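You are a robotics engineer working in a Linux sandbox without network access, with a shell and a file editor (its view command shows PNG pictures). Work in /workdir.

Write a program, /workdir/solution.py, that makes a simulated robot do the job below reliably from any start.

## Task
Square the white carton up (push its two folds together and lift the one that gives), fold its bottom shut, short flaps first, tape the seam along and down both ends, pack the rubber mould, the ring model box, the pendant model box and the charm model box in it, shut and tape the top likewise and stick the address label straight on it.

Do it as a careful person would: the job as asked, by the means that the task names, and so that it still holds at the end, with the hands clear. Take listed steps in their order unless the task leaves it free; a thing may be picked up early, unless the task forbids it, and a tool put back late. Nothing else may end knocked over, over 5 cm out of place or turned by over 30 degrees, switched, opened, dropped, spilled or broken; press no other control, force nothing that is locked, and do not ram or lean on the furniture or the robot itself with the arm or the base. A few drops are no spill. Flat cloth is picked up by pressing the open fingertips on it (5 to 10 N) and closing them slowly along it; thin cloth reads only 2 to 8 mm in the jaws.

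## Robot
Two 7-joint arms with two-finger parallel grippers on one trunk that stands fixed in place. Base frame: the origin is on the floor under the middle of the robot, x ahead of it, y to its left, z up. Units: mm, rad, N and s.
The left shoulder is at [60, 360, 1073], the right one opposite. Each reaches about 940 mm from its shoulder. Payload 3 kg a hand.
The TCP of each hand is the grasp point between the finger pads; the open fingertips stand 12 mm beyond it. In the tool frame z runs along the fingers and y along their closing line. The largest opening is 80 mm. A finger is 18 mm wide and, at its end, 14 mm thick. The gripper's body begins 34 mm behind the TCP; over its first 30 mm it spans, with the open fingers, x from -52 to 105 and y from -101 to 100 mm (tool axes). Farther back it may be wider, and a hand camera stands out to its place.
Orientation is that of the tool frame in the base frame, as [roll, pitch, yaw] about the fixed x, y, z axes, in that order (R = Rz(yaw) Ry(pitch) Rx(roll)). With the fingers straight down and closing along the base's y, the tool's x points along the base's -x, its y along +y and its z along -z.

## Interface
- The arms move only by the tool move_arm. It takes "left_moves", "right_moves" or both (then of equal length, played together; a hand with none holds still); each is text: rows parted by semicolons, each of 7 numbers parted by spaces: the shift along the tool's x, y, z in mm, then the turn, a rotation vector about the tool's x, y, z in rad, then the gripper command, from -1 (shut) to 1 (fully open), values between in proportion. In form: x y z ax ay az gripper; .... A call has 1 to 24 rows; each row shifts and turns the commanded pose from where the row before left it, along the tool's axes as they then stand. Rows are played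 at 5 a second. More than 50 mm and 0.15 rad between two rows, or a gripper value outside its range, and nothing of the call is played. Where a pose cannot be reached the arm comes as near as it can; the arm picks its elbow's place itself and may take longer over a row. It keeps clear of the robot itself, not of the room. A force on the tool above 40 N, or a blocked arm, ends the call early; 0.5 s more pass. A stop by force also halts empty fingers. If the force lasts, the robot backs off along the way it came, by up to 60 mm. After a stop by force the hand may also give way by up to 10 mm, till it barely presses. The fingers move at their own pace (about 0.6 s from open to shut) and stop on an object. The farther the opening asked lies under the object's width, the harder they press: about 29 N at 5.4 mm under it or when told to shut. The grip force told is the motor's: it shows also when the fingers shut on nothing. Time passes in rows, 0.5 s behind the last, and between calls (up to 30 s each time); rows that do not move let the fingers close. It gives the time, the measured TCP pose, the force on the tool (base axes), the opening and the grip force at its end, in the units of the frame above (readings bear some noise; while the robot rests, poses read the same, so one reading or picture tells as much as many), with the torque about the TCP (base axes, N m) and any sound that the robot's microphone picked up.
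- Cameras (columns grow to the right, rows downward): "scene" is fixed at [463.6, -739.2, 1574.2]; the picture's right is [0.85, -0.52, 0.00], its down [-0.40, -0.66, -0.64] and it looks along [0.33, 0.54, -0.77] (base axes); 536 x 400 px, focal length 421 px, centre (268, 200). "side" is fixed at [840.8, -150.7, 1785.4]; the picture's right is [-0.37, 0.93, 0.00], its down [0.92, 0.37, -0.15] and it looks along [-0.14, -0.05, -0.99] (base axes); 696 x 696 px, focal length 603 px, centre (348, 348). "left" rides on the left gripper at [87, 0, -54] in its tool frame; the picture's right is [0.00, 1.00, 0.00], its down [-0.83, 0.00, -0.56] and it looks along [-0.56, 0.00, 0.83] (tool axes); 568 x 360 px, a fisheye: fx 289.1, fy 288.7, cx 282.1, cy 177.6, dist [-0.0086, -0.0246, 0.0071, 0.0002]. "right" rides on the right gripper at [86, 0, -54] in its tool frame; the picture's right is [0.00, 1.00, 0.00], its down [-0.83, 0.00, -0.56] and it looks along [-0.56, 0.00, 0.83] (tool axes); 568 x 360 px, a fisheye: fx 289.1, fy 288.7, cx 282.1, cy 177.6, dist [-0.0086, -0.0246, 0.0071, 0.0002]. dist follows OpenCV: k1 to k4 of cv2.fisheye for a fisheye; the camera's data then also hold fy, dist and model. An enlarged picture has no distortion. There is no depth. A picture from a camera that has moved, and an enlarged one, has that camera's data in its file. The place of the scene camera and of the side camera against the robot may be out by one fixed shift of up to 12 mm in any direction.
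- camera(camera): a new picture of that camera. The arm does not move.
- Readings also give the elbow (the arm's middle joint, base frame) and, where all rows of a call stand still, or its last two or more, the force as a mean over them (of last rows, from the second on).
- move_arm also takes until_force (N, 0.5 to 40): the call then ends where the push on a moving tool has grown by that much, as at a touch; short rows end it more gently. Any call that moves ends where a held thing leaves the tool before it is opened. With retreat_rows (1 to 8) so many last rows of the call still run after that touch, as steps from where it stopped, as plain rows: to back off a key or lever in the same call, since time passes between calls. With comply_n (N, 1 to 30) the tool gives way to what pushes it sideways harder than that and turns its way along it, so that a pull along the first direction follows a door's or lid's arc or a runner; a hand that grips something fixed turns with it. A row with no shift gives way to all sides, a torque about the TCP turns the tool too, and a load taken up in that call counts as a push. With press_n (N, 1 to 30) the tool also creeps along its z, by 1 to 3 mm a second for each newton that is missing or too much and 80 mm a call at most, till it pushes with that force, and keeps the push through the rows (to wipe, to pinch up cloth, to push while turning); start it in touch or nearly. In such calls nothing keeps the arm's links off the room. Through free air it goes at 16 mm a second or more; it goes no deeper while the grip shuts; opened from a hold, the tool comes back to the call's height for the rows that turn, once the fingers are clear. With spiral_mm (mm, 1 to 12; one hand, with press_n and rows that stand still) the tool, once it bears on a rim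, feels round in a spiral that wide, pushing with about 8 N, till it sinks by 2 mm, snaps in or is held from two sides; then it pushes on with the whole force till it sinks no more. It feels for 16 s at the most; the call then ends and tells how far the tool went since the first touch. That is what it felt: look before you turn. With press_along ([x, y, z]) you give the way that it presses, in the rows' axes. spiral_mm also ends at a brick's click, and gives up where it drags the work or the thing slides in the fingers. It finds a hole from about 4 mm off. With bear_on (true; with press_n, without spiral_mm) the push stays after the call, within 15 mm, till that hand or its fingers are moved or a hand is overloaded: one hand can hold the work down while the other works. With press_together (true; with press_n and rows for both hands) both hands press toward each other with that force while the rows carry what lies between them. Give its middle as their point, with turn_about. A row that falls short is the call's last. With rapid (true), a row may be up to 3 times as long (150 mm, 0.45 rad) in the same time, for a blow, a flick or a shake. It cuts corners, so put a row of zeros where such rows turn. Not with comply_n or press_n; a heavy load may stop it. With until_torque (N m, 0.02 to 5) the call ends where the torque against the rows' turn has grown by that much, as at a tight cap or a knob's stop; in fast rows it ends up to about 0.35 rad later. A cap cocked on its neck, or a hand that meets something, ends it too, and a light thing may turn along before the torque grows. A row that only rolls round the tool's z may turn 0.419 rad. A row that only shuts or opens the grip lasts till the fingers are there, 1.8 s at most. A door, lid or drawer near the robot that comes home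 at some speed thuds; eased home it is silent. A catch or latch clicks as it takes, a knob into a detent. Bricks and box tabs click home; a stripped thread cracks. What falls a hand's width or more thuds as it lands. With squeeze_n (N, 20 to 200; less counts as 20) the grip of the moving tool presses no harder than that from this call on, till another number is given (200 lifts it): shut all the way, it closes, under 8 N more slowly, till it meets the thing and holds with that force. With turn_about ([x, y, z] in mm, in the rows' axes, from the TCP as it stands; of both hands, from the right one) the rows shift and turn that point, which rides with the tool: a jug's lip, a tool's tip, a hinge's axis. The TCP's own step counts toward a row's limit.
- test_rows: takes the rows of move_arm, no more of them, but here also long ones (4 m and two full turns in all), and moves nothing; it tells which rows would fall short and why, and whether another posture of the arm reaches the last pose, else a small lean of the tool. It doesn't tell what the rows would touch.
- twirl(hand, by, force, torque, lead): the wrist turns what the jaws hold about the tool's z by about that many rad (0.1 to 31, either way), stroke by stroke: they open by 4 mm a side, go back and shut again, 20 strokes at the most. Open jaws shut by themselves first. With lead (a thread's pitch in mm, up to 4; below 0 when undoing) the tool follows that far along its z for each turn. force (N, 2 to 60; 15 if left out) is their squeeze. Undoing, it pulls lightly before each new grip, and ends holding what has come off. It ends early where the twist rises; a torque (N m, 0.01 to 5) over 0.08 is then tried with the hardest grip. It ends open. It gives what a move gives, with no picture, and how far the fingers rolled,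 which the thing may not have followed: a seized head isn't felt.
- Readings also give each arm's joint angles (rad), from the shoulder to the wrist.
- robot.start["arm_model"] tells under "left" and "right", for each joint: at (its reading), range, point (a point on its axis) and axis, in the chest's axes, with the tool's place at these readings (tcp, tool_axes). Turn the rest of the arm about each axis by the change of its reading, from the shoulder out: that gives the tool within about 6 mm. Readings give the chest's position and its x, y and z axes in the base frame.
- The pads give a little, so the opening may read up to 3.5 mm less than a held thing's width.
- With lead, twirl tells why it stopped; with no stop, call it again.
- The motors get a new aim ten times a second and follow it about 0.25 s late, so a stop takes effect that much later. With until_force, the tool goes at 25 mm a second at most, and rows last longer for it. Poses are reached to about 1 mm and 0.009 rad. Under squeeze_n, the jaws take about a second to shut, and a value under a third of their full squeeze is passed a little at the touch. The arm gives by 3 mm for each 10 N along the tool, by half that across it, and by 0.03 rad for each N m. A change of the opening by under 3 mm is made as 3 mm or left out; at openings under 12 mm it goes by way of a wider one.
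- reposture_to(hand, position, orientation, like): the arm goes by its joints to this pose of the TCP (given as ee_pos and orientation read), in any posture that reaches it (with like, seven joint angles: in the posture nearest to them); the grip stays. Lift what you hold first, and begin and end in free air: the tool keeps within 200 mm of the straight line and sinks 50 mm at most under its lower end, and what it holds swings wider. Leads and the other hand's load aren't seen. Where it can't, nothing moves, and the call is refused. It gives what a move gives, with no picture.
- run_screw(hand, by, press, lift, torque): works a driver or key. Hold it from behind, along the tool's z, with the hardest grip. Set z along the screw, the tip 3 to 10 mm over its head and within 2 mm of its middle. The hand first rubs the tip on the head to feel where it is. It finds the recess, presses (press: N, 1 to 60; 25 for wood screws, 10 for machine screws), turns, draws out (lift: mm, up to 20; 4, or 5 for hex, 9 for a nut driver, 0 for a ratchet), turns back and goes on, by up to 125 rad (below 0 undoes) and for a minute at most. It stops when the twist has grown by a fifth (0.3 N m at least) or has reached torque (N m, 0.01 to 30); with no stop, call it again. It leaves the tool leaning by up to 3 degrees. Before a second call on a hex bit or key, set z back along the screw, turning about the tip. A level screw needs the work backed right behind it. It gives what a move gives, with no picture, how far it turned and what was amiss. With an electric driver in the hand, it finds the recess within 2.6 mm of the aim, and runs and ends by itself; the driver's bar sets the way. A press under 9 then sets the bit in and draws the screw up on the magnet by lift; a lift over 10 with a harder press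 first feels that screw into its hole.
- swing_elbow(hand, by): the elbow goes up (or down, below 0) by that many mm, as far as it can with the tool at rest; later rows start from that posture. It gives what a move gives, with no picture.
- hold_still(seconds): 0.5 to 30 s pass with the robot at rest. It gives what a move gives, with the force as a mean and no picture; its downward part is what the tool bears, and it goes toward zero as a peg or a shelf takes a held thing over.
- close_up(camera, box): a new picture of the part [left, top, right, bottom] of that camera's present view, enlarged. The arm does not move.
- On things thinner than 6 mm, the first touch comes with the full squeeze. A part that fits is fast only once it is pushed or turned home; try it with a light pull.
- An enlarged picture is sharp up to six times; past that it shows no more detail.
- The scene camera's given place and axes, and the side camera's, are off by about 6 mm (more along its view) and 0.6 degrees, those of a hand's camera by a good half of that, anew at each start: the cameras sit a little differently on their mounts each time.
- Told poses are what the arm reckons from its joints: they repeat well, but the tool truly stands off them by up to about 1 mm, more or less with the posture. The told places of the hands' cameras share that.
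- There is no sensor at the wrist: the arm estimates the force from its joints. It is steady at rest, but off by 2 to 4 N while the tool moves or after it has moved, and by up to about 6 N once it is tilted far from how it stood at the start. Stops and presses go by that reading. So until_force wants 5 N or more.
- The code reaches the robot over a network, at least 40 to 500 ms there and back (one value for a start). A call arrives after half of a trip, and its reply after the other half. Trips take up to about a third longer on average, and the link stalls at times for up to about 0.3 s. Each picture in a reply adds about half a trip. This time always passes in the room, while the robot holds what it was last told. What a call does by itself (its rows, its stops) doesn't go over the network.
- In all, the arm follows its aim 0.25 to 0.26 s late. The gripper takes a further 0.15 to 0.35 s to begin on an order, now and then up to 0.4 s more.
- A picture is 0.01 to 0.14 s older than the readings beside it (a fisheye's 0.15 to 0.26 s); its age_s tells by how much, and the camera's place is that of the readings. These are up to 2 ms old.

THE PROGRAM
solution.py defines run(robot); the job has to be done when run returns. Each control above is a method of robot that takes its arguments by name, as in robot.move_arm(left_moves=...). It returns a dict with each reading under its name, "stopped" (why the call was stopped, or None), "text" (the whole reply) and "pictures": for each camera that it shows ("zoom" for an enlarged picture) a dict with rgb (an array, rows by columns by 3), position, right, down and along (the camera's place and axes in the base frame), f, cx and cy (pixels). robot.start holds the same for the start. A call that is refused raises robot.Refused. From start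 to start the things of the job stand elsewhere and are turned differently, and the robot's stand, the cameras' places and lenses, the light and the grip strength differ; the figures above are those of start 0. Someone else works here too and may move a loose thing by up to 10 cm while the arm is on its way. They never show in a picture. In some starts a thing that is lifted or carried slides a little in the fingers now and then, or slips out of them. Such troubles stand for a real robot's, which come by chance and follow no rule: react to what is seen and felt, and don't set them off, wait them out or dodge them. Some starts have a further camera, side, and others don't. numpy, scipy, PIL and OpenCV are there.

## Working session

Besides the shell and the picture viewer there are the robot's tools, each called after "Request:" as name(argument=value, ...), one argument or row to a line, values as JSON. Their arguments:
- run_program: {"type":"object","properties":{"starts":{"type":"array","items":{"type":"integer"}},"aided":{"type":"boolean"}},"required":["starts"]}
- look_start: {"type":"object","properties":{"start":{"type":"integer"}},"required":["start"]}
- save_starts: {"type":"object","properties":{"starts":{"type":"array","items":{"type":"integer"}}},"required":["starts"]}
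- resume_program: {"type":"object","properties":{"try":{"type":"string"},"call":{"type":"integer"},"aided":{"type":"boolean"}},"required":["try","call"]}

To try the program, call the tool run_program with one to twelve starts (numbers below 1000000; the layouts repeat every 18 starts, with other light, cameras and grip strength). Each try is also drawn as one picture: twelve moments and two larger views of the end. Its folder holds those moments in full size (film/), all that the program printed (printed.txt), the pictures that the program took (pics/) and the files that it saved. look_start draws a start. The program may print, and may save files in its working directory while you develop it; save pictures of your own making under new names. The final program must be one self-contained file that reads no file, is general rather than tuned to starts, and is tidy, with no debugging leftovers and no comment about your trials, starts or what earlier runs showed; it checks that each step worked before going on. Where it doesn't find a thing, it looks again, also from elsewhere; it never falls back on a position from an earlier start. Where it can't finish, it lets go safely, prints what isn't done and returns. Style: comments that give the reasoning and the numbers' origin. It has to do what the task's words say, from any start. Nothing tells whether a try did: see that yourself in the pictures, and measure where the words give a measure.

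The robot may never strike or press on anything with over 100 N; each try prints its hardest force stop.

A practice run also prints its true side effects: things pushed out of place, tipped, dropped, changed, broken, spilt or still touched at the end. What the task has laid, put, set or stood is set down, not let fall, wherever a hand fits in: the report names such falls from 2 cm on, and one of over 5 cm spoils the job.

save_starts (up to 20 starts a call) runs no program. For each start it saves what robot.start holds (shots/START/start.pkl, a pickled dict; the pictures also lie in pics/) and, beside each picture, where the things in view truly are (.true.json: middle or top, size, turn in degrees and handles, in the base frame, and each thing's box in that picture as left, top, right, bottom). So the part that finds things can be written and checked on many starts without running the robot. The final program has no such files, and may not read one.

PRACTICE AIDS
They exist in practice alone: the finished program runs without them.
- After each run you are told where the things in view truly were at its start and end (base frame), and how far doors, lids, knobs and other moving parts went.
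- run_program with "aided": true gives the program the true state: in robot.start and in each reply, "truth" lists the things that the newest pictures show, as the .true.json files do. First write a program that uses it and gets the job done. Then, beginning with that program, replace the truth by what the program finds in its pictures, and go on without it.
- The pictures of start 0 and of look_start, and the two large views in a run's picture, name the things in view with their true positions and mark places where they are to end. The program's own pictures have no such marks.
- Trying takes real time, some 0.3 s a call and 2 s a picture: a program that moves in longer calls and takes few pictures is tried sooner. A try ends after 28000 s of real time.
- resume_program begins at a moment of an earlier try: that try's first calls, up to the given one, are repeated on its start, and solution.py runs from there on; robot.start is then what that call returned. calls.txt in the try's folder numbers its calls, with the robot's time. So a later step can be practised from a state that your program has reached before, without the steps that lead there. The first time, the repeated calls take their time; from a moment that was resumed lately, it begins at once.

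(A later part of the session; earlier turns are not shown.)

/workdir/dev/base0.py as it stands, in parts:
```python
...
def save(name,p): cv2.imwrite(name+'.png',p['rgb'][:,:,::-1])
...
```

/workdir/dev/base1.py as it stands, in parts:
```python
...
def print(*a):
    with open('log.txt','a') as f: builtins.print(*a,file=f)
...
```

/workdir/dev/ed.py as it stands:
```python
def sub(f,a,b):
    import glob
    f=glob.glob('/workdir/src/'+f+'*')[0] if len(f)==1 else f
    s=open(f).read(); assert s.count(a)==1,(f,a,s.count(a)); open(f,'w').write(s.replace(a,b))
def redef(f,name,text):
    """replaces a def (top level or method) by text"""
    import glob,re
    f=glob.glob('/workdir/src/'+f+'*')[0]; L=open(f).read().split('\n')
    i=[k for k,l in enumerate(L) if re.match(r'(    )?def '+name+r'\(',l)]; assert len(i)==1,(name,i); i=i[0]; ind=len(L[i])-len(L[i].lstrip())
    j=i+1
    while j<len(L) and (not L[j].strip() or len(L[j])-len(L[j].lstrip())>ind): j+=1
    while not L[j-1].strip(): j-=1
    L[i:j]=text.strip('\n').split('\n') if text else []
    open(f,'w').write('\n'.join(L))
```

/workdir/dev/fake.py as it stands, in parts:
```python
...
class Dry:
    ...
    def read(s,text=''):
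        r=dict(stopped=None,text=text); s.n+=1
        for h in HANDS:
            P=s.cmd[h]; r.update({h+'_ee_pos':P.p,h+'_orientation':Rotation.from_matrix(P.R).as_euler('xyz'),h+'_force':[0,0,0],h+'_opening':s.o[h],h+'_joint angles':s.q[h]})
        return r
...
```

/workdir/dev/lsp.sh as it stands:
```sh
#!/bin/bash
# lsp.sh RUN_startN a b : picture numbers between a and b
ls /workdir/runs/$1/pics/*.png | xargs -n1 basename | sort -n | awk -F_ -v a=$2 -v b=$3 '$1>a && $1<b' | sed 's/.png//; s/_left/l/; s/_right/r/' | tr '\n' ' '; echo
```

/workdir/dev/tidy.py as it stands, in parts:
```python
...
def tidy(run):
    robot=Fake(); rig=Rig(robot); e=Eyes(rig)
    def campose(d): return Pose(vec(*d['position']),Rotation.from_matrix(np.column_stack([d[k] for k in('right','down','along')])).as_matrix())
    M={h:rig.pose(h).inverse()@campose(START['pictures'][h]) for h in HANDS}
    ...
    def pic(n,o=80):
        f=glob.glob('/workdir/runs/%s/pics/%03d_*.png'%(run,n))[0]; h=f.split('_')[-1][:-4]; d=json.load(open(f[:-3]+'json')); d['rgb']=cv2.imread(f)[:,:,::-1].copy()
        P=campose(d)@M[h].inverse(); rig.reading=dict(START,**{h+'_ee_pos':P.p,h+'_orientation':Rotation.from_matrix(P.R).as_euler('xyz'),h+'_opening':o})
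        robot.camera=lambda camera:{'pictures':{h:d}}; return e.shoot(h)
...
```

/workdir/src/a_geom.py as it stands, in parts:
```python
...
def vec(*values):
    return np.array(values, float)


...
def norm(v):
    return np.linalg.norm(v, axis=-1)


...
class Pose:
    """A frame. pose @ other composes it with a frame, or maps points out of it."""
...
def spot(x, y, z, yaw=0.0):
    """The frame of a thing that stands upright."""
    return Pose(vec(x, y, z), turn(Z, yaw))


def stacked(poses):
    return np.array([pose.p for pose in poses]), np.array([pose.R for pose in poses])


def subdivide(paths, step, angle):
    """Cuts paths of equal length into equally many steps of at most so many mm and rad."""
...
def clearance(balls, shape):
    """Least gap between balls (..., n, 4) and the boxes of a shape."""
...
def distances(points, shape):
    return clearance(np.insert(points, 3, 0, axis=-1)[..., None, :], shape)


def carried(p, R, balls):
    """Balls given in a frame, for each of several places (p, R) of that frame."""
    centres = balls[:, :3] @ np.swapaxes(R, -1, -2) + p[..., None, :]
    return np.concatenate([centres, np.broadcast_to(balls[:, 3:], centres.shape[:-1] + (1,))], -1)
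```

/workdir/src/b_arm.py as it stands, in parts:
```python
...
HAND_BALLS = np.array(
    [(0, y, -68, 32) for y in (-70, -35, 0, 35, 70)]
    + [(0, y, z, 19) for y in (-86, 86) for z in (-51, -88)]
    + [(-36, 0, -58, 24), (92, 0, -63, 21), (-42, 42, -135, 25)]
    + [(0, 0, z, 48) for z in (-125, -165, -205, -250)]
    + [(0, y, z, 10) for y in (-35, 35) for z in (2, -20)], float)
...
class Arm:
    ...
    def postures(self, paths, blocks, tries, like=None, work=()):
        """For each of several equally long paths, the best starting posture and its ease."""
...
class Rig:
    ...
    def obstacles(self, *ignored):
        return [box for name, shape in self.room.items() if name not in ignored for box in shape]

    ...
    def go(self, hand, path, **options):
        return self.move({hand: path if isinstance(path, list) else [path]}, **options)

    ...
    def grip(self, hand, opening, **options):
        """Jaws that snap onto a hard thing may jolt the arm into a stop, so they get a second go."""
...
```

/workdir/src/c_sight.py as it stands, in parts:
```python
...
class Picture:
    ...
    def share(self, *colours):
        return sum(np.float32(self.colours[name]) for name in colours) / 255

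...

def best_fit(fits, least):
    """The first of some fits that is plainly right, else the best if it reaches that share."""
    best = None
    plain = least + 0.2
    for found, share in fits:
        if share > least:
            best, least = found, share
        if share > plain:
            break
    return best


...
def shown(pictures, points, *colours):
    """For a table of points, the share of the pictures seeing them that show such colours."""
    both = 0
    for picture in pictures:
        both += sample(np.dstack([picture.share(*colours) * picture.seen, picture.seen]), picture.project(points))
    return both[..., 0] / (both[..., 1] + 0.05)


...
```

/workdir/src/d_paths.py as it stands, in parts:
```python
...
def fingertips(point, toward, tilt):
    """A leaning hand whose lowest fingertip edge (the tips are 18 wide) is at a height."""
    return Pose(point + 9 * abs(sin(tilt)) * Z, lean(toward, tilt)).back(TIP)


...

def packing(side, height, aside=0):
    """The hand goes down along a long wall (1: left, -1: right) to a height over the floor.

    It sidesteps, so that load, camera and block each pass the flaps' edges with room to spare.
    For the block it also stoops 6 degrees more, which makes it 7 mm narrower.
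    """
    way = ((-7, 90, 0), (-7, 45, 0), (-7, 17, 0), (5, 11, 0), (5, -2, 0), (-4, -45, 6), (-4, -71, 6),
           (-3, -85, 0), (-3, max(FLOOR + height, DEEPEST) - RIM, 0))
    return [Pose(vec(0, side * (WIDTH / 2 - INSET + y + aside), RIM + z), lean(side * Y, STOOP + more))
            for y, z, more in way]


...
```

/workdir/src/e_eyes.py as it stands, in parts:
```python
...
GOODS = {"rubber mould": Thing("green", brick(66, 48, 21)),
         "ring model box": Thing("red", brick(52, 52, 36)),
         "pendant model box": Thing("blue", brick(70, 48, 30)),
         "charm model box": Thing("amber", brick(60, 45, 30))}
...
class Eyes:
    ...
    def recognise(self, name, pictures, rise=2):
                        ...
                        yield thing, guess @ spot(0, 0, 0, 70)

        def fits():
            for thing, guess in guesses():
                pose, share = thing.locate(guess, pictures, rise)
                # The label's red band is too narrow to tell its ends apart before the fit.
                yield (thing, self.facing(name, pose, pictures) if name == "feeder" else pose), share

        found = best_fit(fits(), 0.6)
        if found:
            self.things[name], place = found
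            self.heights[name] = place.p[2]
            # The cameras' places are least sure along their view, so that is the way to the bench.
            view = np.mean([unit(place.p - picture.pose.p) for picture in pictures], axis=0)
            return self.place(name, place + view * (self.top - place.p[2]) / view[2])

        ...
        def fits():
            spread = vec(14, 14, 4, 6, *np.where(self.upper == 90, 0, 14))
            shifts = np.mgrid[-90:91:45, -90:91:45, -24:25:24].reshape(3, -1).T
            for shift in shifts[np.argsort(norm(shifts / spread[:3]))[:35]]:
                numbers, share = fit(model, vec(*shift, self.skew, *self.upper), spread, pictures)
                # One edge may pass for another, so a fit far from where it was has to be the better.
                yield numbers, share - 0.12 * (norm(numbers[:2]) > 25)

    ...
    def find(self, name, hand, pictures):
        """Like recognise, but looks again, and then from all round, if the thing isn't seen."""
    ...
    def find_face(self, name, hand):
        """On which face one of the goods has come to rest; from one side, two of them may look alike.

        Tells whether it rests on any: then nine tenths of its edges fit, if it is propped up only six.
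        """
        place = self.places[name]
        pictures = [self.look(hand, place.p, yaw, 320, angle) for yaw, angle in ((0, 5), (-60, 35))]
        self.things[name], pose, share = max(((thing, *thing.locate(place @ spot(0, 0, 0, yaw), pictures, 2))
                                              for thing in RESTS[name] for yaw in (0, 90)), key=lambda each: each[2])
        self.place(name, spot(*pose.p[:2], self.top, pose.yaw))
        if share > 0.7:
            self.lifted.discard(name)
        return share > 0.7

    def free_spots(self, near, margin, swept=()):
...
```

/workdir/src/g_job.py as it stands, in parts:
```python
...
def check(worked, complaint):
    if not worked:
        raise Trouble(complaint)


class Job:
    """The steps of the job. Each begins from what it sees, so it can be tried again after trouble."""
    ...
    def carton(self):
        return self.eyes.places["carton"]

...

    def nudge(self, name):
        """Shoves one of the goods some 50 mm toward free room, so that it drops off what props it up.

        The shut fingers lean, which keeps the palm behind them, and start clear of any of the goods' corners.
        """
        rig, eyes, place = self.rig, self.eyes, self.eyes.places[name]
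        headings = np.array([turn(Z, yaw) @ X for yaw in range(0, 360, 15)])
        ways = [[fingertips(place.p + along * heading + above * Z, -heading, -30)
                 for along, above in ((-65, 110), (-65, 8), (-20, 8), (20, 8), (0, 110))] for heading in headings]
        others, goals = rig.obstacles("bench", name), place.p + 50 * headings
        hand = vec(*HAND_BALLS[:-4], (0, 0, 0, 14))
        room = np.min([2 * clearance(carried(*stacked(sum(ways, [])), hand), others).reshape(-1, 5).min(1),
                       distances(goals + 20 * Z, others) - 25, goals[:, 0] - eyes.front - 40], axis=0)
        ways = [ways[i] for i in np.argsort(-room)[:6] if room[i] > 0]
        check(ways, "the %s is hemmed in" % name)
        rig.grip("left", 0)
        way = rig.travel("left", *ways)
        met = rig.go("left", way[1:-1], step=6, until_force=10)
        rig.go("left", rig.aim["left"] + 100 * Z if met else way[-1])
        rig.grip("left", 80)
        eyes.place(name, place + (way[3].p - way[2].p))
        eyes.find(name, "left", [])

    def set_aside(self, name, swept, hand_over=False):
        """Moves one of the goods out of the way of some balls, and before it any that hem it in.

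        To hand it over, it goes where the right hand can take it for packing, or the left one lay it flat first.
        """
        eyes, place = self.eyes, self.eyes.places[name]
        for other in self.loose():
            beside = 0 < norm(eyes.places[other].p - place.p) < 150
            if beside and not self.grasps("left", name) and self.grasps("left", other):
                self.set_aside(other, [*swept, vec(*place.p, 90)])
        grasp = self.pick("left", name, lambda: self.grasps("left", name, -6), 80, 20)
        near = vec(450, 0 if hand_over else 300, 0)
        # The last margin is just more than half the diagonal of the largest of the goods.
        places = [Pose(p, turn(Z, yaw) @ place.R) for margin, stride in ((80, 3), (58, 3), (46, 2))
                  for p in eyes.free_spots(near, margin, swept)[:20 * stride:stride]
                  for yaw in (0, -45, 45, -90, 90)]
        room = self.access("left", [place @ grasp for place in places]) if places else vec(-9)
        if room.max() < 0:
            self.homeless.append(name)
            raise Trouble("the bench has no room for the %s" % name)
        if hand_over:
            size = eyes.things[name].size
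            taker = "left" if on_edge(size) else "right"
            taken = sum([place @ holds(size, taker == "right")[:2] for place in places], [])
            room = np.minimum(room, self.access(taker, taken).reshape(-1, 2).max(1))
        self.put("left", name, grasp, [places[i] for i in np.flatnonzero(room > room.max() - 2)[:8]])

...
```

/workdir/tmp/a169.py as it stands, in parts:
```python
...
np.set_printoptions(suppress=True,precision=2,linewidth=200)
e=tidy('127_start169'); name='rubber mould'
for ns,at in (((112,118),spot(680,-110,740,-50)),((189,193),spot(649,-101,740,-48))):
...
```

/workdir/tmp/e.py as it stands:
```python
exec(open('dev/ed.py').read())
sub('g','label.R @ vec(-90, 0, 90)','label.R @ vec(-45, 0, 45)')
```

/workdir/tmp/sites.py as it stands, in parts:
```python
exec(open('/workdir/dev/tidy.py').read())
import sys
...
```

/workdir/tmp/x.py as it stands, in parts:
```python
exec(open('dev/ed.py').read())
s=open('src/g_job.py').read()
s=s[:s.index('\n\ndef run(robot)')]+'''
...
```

```bash
cd /workdir; for s in 169 172 164 175; do echo "##### $s"; grep -v "^  see \(carton\|gun\|feeder\)\|^  T \|^ *$\|hop \|INHAND\|^fail" runs/129_start$s/log.txt | awk 'NR<=34' | cut -c1-150; done; python3 - <<'E'
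import glob
from PIL import Image, ImageDraw
F=[f for s in (169,172,164,175) for f in sorted(glob.glob('runs/129_start%d/v*_leaning.png'%s)+glob.glob('runs/129_start%d/v*_nudged.png'%s))[:4]]
m=Image.new('RGB',(4*426,270*((len(F)+3)//4)))
for i,f in enumerate(F):
    im=Image.open(f).resize((426,270)); ImageDraw.Draw(im).text((4,4),f[14:],fill=(255,255,0)); m.paste(im,(426*(i%4),270*(i//4)))
m.save('tmp/m.png')
E
```

```text
##### 169
== 0 find the things #0 t=0
  .touch<survey! t=63 r p[ 600.6 -611.   752.1] F[1.3 0.3 1.4] o80.1
  .survey t=64 r p[ 600.9 -610.6  872.4] F[ 1.5 -0.5 -2. ] o80.1
== LEAN rubber mould on pendant model box
  .grip<pick t=67 l p[ 419.8  380.1 1180. ] F[-1.8  0.  -0.7] o80.1
  see rubber #51 [750.5 -82.6 739.6] -16.7 moved 3.0 0.2 q89/1 true [749.0, -81.0, 750.0] -107.0
  .pick t=83 l p[730.4 -76.9 757. ] F[-1.4 -0.6  1.1] o80.1
  .grip<pick t=86 l p[730.4 -76.8 757. ] F[-1.3 -0.6  0.8] o46.4
  .pick t=88 l p[730.3 -75.9 887.6] F[-0.9  0.4 -0.7] o46.4
  .after t=97 l p[628.9 -78.4 791.1] F[-1.4  1.   0.1] o46.4
  .after t=99 l p[628.7 -78.2 890.9] F[ 0.1  0.2 -0.1] o80.1
  .withdraw t=111 l p[628.5 -78.4 990.4] F[-1.3  1.6  0.1] o40.0
  see rubber #99 [623.  -55.2 739.6] 93.3 moved 130.4 110.1 q66/25 true [623.0, -56.0, 770.0] 4.0
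  see ring #102 [775.1 107.4 739.6] -109.0 moved 0.5 0.2 q86/1 true [775.0, 106.0, 758.0] -19.0
  see pendant #105 None  q51/9 true [629.0, -94.0, 755.0] 4.0
  see pendant #109 None  q58/9 true [629.0, -94.0, 755.0] 4.0
  see pendant #126 None  q47/9 true [629.0, -94.0, 755.0] 4.0
  see pendant #145 [629.  -94.6 739.6] 3.6 moved 6.2 2.0 q74/9 true [629.0, -94.0, 755.0] 4.0
  see charm #152 [786.7  16.7 739.6] 92.3 moved 2.0 1.3 q88/1 true [788.0, 16.0, 755.0] 92.0
  FACE rubber mould True [46, 47, 70] [66. 48. 21.] true [623.0, -56.0, 770.0] 44
  aside rubber mould False
  .grip<pick t=238 l p[608.4 -30.2 977.5] F[-1.7  1.1  0.4] o80.1
  see rubber #163 None  q55/9 true [623.0, -56.0, 770.0] 4.0
  see rubber #167 None  q44/9 true [623.0, -56.0, 770.0] 4.0
  see rubber #171 [623.3 -60.5 739.6] 87.8 moved 4.7 7.4 q65/9 true [623.0, -56.0, 770.0] 4.0
  see rubber #174 [630.3 -66.2 739.6] 98.3 moved 9.0 10.6 q60/9 true [623.0, -56.0, 770.0] 4.0
  see rubber #177 None  q55/9 true [623.0, -56.0, 770.0] 4.0
  see rubber #181 None  q48/9 true [623.0, -56.0, 770.0] 4.0
  see rubber #185 [627.  -59.3 739.6] 96.6 moved 7.7 1.7 q65/9 true [623.0, -56.0, 770.0] 4.0
  see rubber #188 None  q55/9 true [623.0, -56.0, 770.0] 4.0
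  see rubber #192 None  q48/9 true [623.0, -56.0, 770.0] 4.0
  see rubber #196 [627.3 -59.6 739.6] -82.8 moved 0.5 179.4 q68/9 true [623.0, -56.0, 770.0] 4.0
Trouble: the rubber mould does not stay in one place
OOPS #196 Trouble <lambda>/aside/set_aside/pick/hover
##### 172
== 0 find the things #0 t=0
  .touch<survey! t=70 r p[ 439.7 -410.5  752.4] F[ 0.4 -0.3 -0.1] o80.0
  .survey t=71 r p[ 439.8 -410.9  872.2] F[-0.9  0.  -0.9] o80.0
== LEAN rubber mould on ring model box
  see rubber #52 [644.2 146.6 739.9] -21.2 moved 0.5 0.4 q89/1 true [643.0, 147.0, 750.0] 69.0
  .pick t=85 l p[644.4 146.5 755.5] F[1.6 0.7 0.9] o80.0
  .grip<pick t=87 l p[644.4 146.6 755.4] F[1.4 0.8 0.9] o46.4
  .pick t=89 l p[643.9 147.5 885.9] F[0.9 0.4 0. ] o46.4
  .after t=96 l p[ 479.1 -179.   796.4] F[ 1.7  0.7 -0.5] o46.4
  .after t=98 l p[ 478.3 -178.8  896.1] F[ 0.3  0.6 -2.2] o79.6
  .withdraw t=108 l p[ 478.4 -179.   989.9] F[ 0.2  1.8 -1.4] o40.2
  see rubber #96 None  q48/25 true [479.0, -172.0, 773.0] -19.0
  see rubber #100 None  q23/25 true [479.0, -172.0, 773.0] -19.0
  see rubber #117 [ 479.3 -187.5  739.9] -100.3 moved 372.6 79.2 q62/25 true [479.0, -172.0, 773.0] -19.0
  see ring #123 [ 468.2 -212.3  739.9] 71.1 moved 2.7 179.5 q72/9 true [466.0, -212.0, 758.0] 71.0
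  see pendant #127 [529.9  20.5 739.9] 1.1 moved 1.5 0.0 q90/1 true [528.0, 21.0, 755.0] -179.0
  see charm #130 [403.  -48.9 739.9] -54.8 moved 2.1 0.1 q88/1 true [401.0, -49.0, 755.0] 125.0
  FACE rubber mould False [41, 43, 61] [66. 48. 21.] true [479.0, -172.0, 773.0] 52
  NUDGE failed Trouble('the rubber mould is hemmed in')
  FACE rubber mould False [33, 35, 48] [66. 48. 21.] true [479.0, -172.0, 773.0] 52
  NUDGE failed Trouble('the rubber mould is hemmed in')
  aside rubber mould False
  .grip<pick t=215 l p[ 433.4 -102.   962.2] F[ 1.4  1.8 -0.2] o80.0
  see rubber #150 None  q52/25 true [479.0, -172.0, 773.0] -19.0
  see rubber #154 None  q57/25 true [479.0, -172.0, 773.0] -19.0
  see rubber #158 [ 477.9 -180.6  739.9] -106.1 moved 0.9 2.5 q83/1 true [479.0, -172.0, 773.0] -19.0
  see rubber #163 None  q47/25 true [479.0, -172.0, 773.0] -19.0
  see rubber #167 None  q58/25 true [479.0, -172.0, 773.0] -19.0
  see rubber #171 [ 477.7 -180.8  739.9] -106.3 moved 0.3 0.2 q85/1 true [479.0, -172.0, 773.0] -19.0
  see rubber #176 None  q47/25 true [479.0, -172.0, 773.0] -19.0
  see rubber #180 None  q56/25 true [479.0, -172.0, 773.0] -19.0
  see rubber #184 [ 477.4 -180.2  739.9] -107.1 moved 0.7 0.8 q85/1 true [479.0, -172.0, 773.0] -19.0
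  see rubber #189 None  q47/25 true [479.0, -172.0, 773.0] -19.0
  see rubber #193 [ 480.2 -177.3  739.9] -57.0 moved 4.1 50.1 q61/25 true [479.0, -172.0, 773.0] -19.0
##### 164
== 0 find the things #0 t=0
  .touch<survey! t=62 r p[ 480.2 -429.9  752.7] F[-0.8 -1.5  1.4] o79.9
  .survey t=63 r p[ 479.7 -430.   872.9] F[-0.3 -0.8  1.7] o79.9
== LEAN rubber mould on charm model box
  .grip<pick t=65 l p[ 420.2  380.5 1179.8] F[ 2.3  1.  -0.2] o79.9
  see rubber #50 [587.9 121.1 740.2] -86.2 moved 1.8 0.6 q85/1 true [586.0, 121.0, 750.0] -176.0
  .pick t=78 l p[588.3 100.3 759.7] F[ 0.6 -2.1 -0.1] o79.9
  .grip<pick t=80 l p[588.2 100.3 759.6] F[ 0.4 -1.8 -0.3] o46.6
  .pick t=82 l p[588.7 100.5 890. ] F[ 0.1  0.3 -0.3] o46.4
  .after t=89 l p[423.5 147.  792.4] F[2.3 0.5 0.5] o46.4
  .after t=92 l p[424.2 147.4 892.8] F[1.8 1.  1.1] o79.6
  .withdraw t=103 l p[423.5 147.2 989.9] F[2.2 0.7 2.2] o40.0
  see rubber #96 None  q42/25 true [438.0, 142.0, 773.0] 74.0
  see rubber #101 None  q51/25 true [438.0, 142.0, 773.0] 74.0
  see rubber #117 None  q34/25 true [438.0, 142.0, 773.0] 74.0
  see rubber #135 None  q39/25 true [438.0, 142.0, 773.0] 74.0
  see ring #141 [474.3  44.6 740.2] -119.1 moved 1.6 0.7 q86/1 true [472.0, 45.0, 758.0] -29.0
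  see pendant #144 [542.2 204.9 740.2] 0.5 moved 1.1 0.8 q90/1 true [540.0, 205.0, 755.0] 1.0
  see charm #147 None  q39/9 true [478.0, 131.0, 755.0] 164.0
  see charm #151 [477.4 128.9 740.2] -16.4 moved 2.8 0.1 q64/9 true [478.0, 131.0, 755.0] 164.0
  aside rubber mould False
  .grip<pick t=230 l p[ 477.2  165.6 1076.4] F[ 2.2 -0.1  1.1] o79.9
  see rubber #156 None  q41/25 true [438.0, 142.0, 773.0] 74.0
  see rubber #160 None  q42/25 true [438.0, 142.0, 773.0] 74.0
  see rubber #164 None  q51/25 true [438.0, 142.0, 773.0] 74.0
  see rubber #180 None  q46/25 true [438.0, 142.0, 773.0] 74.0
  see rubber #198 None  q46/25 true [438.0, 142.0, 773.0] 74.0
Trouble: the rubber mould was not found
OOPS #198 Trouble <lambda>/aside/set_aside/pick/hover/find
  see rubber #228 None  q41/25 true [438.0, 142.0, 773.0] 74.0
  see rubber #233 None  q55/25 true [438.0, 142.0, 773.0] 74.0
  see rubber #249 None  q40/25 true [438.0, 142.0, 773.0] 74.0
  see rubber #267 None  q42/25 true [438.0, 142.0, 773.0] 74.0
  see ring #273 [474.5  44.8 740.2] -119.4 moved 0.3 0.3 q86/1 true [472.0, 45.0, 758.0] -29.0
##### 175
== 0 find the things #0 t=0
  .touch<survey! t=81 r p[ 460.6 -449.2  752.3] F[-1.1  1.8  1.2] o79.9
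  .survey t=83 r p[ 461.4 -449.5  871.4] F[1.4 0.6 1. ] o79.9
== LEAN rubber mould on pendant model box
  .grip<pick t=85 l p[ 420.   379.5 1180. ] F[-0.3  2.4 -0.4] o79.9
  see rubber #52 [510.7  80.5 739.8] -70.5 moved 1.5 0.3 q89/1 true [510.0, 80.0, 750.0] 19.0
  .pick t=100 l p[518.   60.4 755.1] F[0.6 0.  1. ] o79.9
  .grip<pick t=102 l p[517.8  60.4 755.3] F[ 0.5 -0.1  0.9] o46.4
  .pick t=104 l p[517.3  60.3 886.4] F[ 2.2  1.9 -2.5] o46.4
  .after t=111 l p[544.7 307.2 789.9] F[ 0.5  0.2 -0.4] o46.4
  .after t=114 l p[543.7 307.7 889.1] F[-1.   0.7 -1.9] o79.6
  .withdraw t=125 l p[543.5 307.2 989.4] F[ 1.7 -0.3 -1. ] o40.0
  see rubber #96 [549.4 349.5 739.8] -33.1 moved 271.7 37.4 q83/2 true [541.0, 335.0, 764.0] 94.0
  see ring #99 [418.3  77.1 739.8] 2.5 moved 2.1 0.3 q86/1 true [417.0, 76.0, 758.0] 2.0
  see pendant #102 [505.1 282.5 739.8] -120.6 moved 1.4 0.7 q90/1 true [505.0, 281.0, 755.0] 59.0
  see charm #105 [624.  258.9 739.8] -105.8 moved 1.3 1.6 q88/1 true [623.0, 258.0, 755.0] -105.0
  FACE rubber mould True [24, 53, 91] [66. 21. 48.] true [541.0, 335.0, 764.0] 90
  aside rubber mould False
  .grip<pick t=191 l p[534.7 373.8 977.7] F[ 2.   0.9 -1. ] o79.9
  see rubber #117 [540.4 333.8 739.8] -33.4 moved 2.7 0.5 q89/1 true [541.0, 335.0, 764.0] 94.0
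  .pick t=201 l p[544.4 339.  776.2] F[-0.7  0.3  3. ] o79.9
  .grip<pick t=203 l p[544.4 339.2 776.3] F[-0.8  1.1  3.1] o64.1
  .pick t=205 l p[544.4 338.6 906.1] F[-1.5  1.6 -0.4] o64.1
  .put t=219 l p[810.3 297.2 797.5] F[ 0.3 -1.2  3. ] o64.1
  .touch<put! t=224 l p[809.6 296.8 756.5] F[0.  0.  5.3] o64.1
  .put t=227 l p[809.4 296.9 816.7] F[0.9 0.2 4.8] o77.8
  .put t=228 l p[793.9 307.6 855.6] F[1.5 1.4 3.4] o77.8
  see rubber #134 [819.4 288.9 739.8] 55.9 moved 1.3 0.2 q86/1 true [820.0, 289.0, 750.0] -34.0
  RESULT True
== LEAN pendant model box on ring model box
  see pendant #140 [505.1 282.7 739.8] -121.4 moved 0.2 0.8 q90/1 true [505.0, 281.0, 755.0] 59.0
  .pick t=242 l p[505.6 282.8 764.9] F[ 0.8  0.8 -0.1] o77.8
  .grip<pick t=244 l p[505.5 282.8 764.9] F[0.6 0.9 0.1] o46.4
  .pick t=246 l p[504.8 282.7 894.7] F[-1.1 -1.3  0.4] o46.4
```

View /workdir/tmp/m.png

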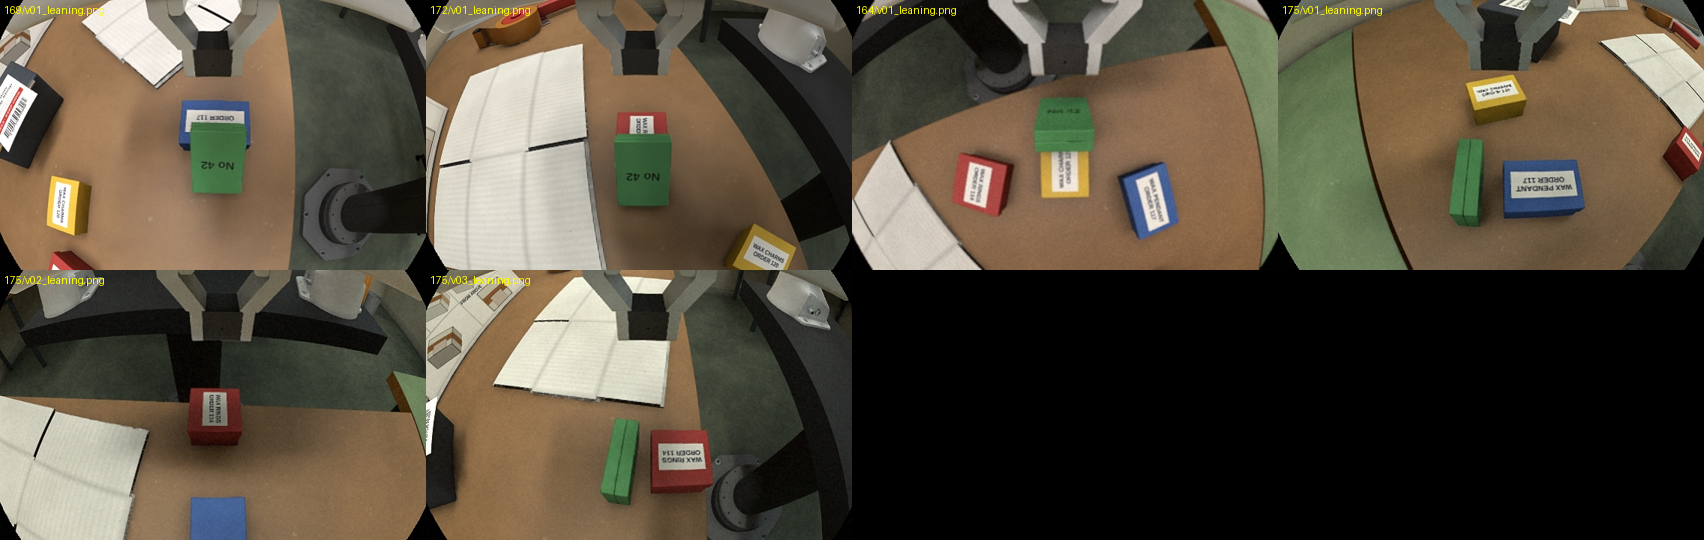

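```bash
cd /workdir && python3 - <<'E'
exec(open('dev/ed.py').read())
sub('e','''        Tells whether it rests on any: then nine tenths of its edges fit, if it is propped up only six.
''','''        Tells whether it rests on any: then nine tenths of its edges fit, if it is propped up seven at most.
''')
sub('e','''        self.place(name, spot(*pose.p[:2], self.top, pose.yaw))
        if share > 0.7:
            self.lifted.discard(name)
        return share > 0.7
''','''        points = place @ np.insert(np.dstack(np.mgrid[-70:71:2, -70:71:2]), 2, 25, axis=2)
        body = points[shown(pictures, points, GOODS[name].colour) > 0.7]
        if share > 0.78:
            self.lifted.discard(name)
        elif len(body):     # the fit is no guide then, but where both pictures show its colour is
            pose = Pose(body.mean(0), pose.R)
        self.place(name, spot(*pose.p[:2], self.top, pose.yaw))
        return share > 0.78
''')
sub('e','''        found = best_fit(fits(), 0.6)
''','''        found = best_fit(fits(), 0.6, 0.2 * (name in GOODS and name in self.lifted))    # it may be propped up
''')
sub('c','''def best_fit(fits, least):
    """The first of some fits that is plainly right, else the best if it reaches that share."""
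    best = None
    plain = least + 0.2
''','''def best_fit(fits, least, allowance=0):
    """The first of some fits that is plainly right, else the best if it reaches that share, less an allowance."""
    best, plain, least = None, least + 0.2, least - allowance
''')
s=open('src/g_job.py').read(); a=s.index('    def nudge('); b=s.index('    def set_aside(')
s=s[:a]+'''    def nudge(self, name):
        """Shoves one of the goods some 50 mm toward free room, so that it drops off what props it up."""
        rig, eyes, place = self.rig, self.eyes, self.eyes.places[name]
        lines = [place @ spot(0, 0, 0, yaw) @ spot(0, aside, 0) for yaw in range(0, 360, 15) for aside in (-15, 0, 15)]
        ways, goals = [line @ shoving() for line in lines], np.array([line @ vec(55, 0, 25) for line in lines])
        hand, others = vec(*HAND_BALLS[:-4], (0, 0, 0, 10)), rig.obstacles("bench", name)
        room = clearance(carried(*stacked(sum(ways, [])), hand), others).reshape(len(ways), -1).min(1)
        room = np.min([room, distances(goals, others) - 12, goals[:, 0] - eyes.front - 45], axis=0)
        ways = [ways[i] for i in np.argsort(-room)[:6] if room[i] > 0]
        check(ways, "the %s is hemmed in" % name)
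        rig.grip("left", 0)
        way = rig.travel("left", *ways)
        met = rig.go("left", way[1:-1], step=6, until_force=10)
        rig.go("left", rig.aim["left"] + 100 * Z if met else way[-1])
        rig.grip("left", 80)
        eyes.place(name, place + (way[3].p - way[2].p))
        eyes.find(name, "left", [])

'''+s[b:]
open('src/g_job.py','w').write(s)
sub('d','''def packing(side''','''def shoving():
    """Shut fingers sweep along x through one of the goods, from clear of its corners and above the flat carton.

    They lean, which keeps the palm behind them.
    """
    return [fingertips(vec(x, 0, z), -X, -30) for x, z in ((-65, 120), (-65, 18), (-20, 18), (20, 18), (0, 120))]


def packing(side''')
E
grep -n "best_fit(" src/*.py | cut -c1-130; for s in 169 172 164; do dev/lsp.sh 129_start$s 75 175; done
cat > tmp/n.py <<'E'
exec(open('/workdir/dev/tidy.py').read())
import sys
def near(run,a,b,true):
    out=[]
    for f in sorted(glob.glob('runs/%s/pics/*_left.json'%run)):
        n=int(f.split('/')[-1].split('_')[0]); d=json.load(open(f))
        if a<n<b: out.append((n,norm(vec(*d['position'])-true)))
    return out
for run,true,prop,pp,a,b in (('129_start169',vec(623,-56,770),'pendant model box',spot(629,-94,740,4),150,172),('129_start172',vec(479,-172,773),'ring model box',spot(466,-212,740,71),130,152),('127_start169',vec(649,-101,770),'pendant model box',spot(596,-93,740,-18),186,195)):
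    e=tidy(run); name='rubber mould'; N=[n for n,d in near(run,a,b,true) if 285<d<325][:2]; print(run,N)
    it=iter(N); e.look=lambda *a:e.pic(next(it)); e.lifted.add(name); e.place(name,spot(true[0]+8,true[1]-12,740,20)); e.place(prop,pp)
    print(' face',e.find_face(name,'left'),e.places[name].p,true)
    job=Job.__new__(Job); job.rig,job.eyes=e.rig,e; e.rig.grip=lambda *a:0; e.find=lambda *a:0; e.rig.go=lambda *a,**k:False
    def travel(h,*ways):
        ease=e.rig.arms[h].postures(subdivide(ways,25,.08),e.rig.obstacles(),24)[1]
        for w,x in zip(ways,ease): print('  ',w[1].p.round(),w[3].p.round(),round(x,2))
        return ways[0]
    e.rig.travel=travel; job.nudge(name)
E
python3 tmp/n.py
```

```text
src/c_sight.py:168:def best_fit(fits, least, allowance=0):
src/e_eyes.py:208:        found = best_fit(fits(), 0.6, 0.2 * (name in GOODS and name in self.lifted))    # it may be propped up
src/e_eyes.py:258:        numbers = best_fit(fits(), 0.65)
079l 092r 095r 102l 112r 121l 125l 128l 133l 137l 142l 146l 152l 159r 163r 169r 173r 
079l 090r 094r 101l 109r 117l 122l 127l 131l 136l 141l 148l 153l 156l 160l 164l 168l 172l 
076l 090r 095r 102l 110r 117l 123l 128l 132l 137l 141l 148r 152r 157r 161r 168l 171l 174l 
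129_start169 []
Traceback (most recent call last):
  File "/workdir/tmp/n.py", line 12, in <module>
    print(' face',e.find_face(name,'left'),e.places[name].p,true)
                  ~~~~~~~~~~~^^^^^^^^^^^^^
  File "<string>", line 1528, in find_face
  File "/workdir/tmp/n.py", line 11, in <lambda>
    it=iter(N); e.look=lambda *a:e.pic(next(it)); e.lifted.add(name); e.place(name,spot(true[0]+8,true[1]-12,740,20)); e.place(prop,pp)
                                       ~~~~^^^^
StopIteration
```

```bash
cd /workdir; ls; cat dev/final.sh; cat dev/mk.sh; diff -r bak/src_c21 src
```

```text
__pycache__
bak
dev
pics
runs
shots
solution.py
src
start0
tmp
#!/bin/bash
# builds the tidy solution.py
cd /workdir; cat src/*.py > solution.py; python3 -m py_compile solution.py; wc solution.py
#!/bin/bash
# usage: mk.sh [run-prefix step]  -> builds solution.py with debug hooks (dev/e1.py may override); prints the call to resume from
cd /workdir; cat src/*.py dev/armdata.py dev/dbg.py dev/e1.py > solution.py
python3 - "$@" <<'P' 
import sys,glob,pickle,zlib,base64
ck=None
if len(sys.argv)>2:
    f=glob.glob(f'runs/{sys.argv[1]}*/ck_{int(sys.argv[2]):02d}.pkl'); f=sorted(f,key=len)[0]; raw=open(f,'rb').read(); ck=base64.b64encode(zlib.compress(raw)).decode(); print(f,'call',pickle.loads(raw)['n'])
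open('solution.py','a').write('\nCK=%r\n'%ck)
P
python3 -m py_compile solution.py
diff -r bak/src_c21/b_arm.py src/b_arm.py
238c238
<         """For postures q, the least room to spare; the robot wants 50 mm between its arms."""
---
>         """For postures q, the room to spare from each thing; the robot wants 50 mm between its arms."""
245,246c245,246
<         return np.min([clearance(mine, self.obstacles()), between(mine, theirs) - 50,
<                        between(mine[:, :-12], mine[:, -4:]) - 20, clearance(mine[:, :-12], self.trunk)], axis=0)
---
>         return np.array([*(clearance(mine, shape) for shape in self.room.values()), between(mine, theirs) - 50,
>                          between(mine[:, :-12], mine[:, -4:]) - 20, clearance(mine[:, :-12], self.trunk)])
249c249,252
<         """Joint paths to a posture, straight or by way of one other, best first."""
---
>         """Joint paths to a posture, straight or by way of one other, best first.
> 
>         A good one keeps 50 mm from each thing, or about as much from it as its ends do.
>         """
251c254
<         wanted = min(50, self.gaps(hand, np.array([here, goal])).min() - 5)
---
>         wanted = np.minimum(50, self.gaps(hand, np.array([here, goal])).min(1) - 5)
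257,258c260,262
<             gap, route = self.gaps(hand, ways[i]).min(), [here, vias[i], goal] if i else [here, goal]
<             if gap >= wanted and vias[i, 3] > 0.7:
---
>             gaps, route = self.gaps(hand, ways[i]).min(1), [here, vias[i], goal] if i else [here, goal]
>             lack = max(wanted - gaps) + 100 * (vias[i, 3] < 0.7)        # a stretched elbow is the last resort
>             if lack <= 0:
260,263c264,266
<             found.append((gap, route))
<         gap, route = max(found, key=lambda each: each[0])
<         if gap > min(15, wanted):
<             yield route
---
>             elif gaps.min() > min(15, *wanted):
>                 found.append((lack, route))
>         yield from (route for _, route in sorted(found, key=lambda each: each[0])[:8])
282c285
<         ease = np.minimum(ease, self.gaps(hand, q) / 100)
---
>         ease = np.minimum(ease, self.gaps(hand, q).min(0) / 100)
diff -r bak/src_c21/c_sight.py src/c_sight.py
168,171c168,170
< def best_fit(fits, least):
<     """The first of some fits that is plainly right, else the best if it reaches that share."""
<     best = None
<     plain = least + 0.2
---
> def best_fit(fits, least, allowance=0):
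>     """The first of some fits that is plainly right, else the best if it reaches that share, less an allowance."""
>     best, plain, least = None, least + 0.2, least - allowance
diff -r bak/src_c21/d_paths.py src/d_paths.py
71c71
< def locking():
---
> def locking(swing=47):
80c80
<         R = turn(X, -90) @ lean(-turn(Z, np.clip(angle / 2, 15, 47)) @ X, -82)
---
>         R = turn(X, -90) @ lean(-turn(Z, np.clip(angle / 2, 15, swing)) @ X, -82)
302a303,310
> 
> 
> def shoving():
>     """Shut fingers sweep along x through one of the goods, from clear of its corners and above the flat carton.
> 
>     They lean, which keeps the palm behind them.
>     """
>     return [fingertips(vec(x, 0, z), -X, -30) for x, z in ((-65, 120), (-65, 18), (-20, 18), (20, 18), (0, 120))]
diff -r bak/src_c21/e_eyes.py src/e_eyes.py
208c208
<         found = best_fit(fits(), 0.6)
---
>         found = best_fit(fits(), 0.6, 0.2 * (name in GOODS and name in self.lifted))    # it may be propped up
328c328,331
<         """On which face one of the goods has come to rest; from one side, two of them may look alike."""
---
>         """On which face one of the goods has come to rest; from one side, two of them may look alike.
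> 
>         Tells whether it rests on any: then nine tenths of its edges fit, if it is propped up seven at most.
>         """
331,332c334,341
<         self.things[name], pose, _ = max(((thing, *thing.locate(place @ spot(0, 0, 0, yaw), pictures, 2))
<                                           for thing in RESTS[name] for yaw in (0, 90)), key=lambda each: each[2])
---
>         self.things[name], pose, share = max(((thing, *thing.locate(place @ spot(0, 0, 0, yaw), pictures, 2))
>                                               for thing in RESTS[name] for yaw in (0, 90)), key=lambda each: each[2])
>         points = place @ np.insert(np.dstack(np.mgrid[-70:71:2, -70:71:2]), 2, 25, axis=2)
>         body = points[shown(pictures, points, GOODS[name].colour) > 0.7]
>         if share > 0.78:
>             self.lifted.discard(name)
>         elif len(body):     # the fit is no guide then, but where both pictures show its colour is
>             pose = Pose(body.mean(0), pose.R)
334c343
<         self.lifted.discard(name)
---
>         return share > 0.78
diff -r bak/src_c21/g_job.py src/g_job.py
59,60c59,62
<                     if name in GOODS and name in eyes.lifted:
<                         eyes.find_face(name, hand)
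---
>         for name in self.loose() * 2:
>             with suppress(Trouble):
>                 if name in eyes.lifted and name in self.rig.room and not eyes.find_face(name, "left"):
>                     self.nudge(name)
228a231,248
>     def nudge(self, name):
>         """Shoves one of the goods some 50 mm toward free room, so that it drops off what props it up."""
>         rig, eyes, place = self.rig, self.eyes, self.eyes.places[name]
>         lines = [place @ spot(0, 0, 0, yaw) @ spot(0, aside, 0) for yaw in range(0, 360, 15) for aside in (-15, 0, 15)]
>         ways, goals = [line @ shoving() for line in lines], np.array([line @ vec(55, 0, 25) for line in lines])
>         hand, others = vec(*HAND_BALLS[:-4], (0, 0, 0, 10)), rig.obstacles("bench", name)
>         room = clearance(carried(*stacked(sum(ways, [])), hand), others).reshape(len(ways), -1).min(1)
>         room = np.min([room, distances(goals, others) - 12, goals[:, 0] - eyes.front - 45], axis=0)
>         ways = [ways[i] for i in np.argsort(-room)[:6] if room[i] > 0]
>         check(ways, "the %s is hemmed in" % name)
>         rig.grip("left", 0)
>         way = rig.travel("left", *ways)
>         met = rig.go("left", way[1:-1], step=6, until_force=10)
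>         rig.go("left", rig.aim["left"] + 100 * Z if met else way[-1])
>         rig.grip("left", 80)
>         eyes.place(name, place + (way[3].p - way[2].p))
>         eyes.find(name, "left", [])
> 
303c323,324
<             path = rig.travel("left", self.carton @ locking())
---
>             # Truing the carton up slides it by some 25 mm, which may leave the wrist less swing than planned.
>             path = rig.travel("left", self.carton @ locking(), self.carton @ locking(42))
```

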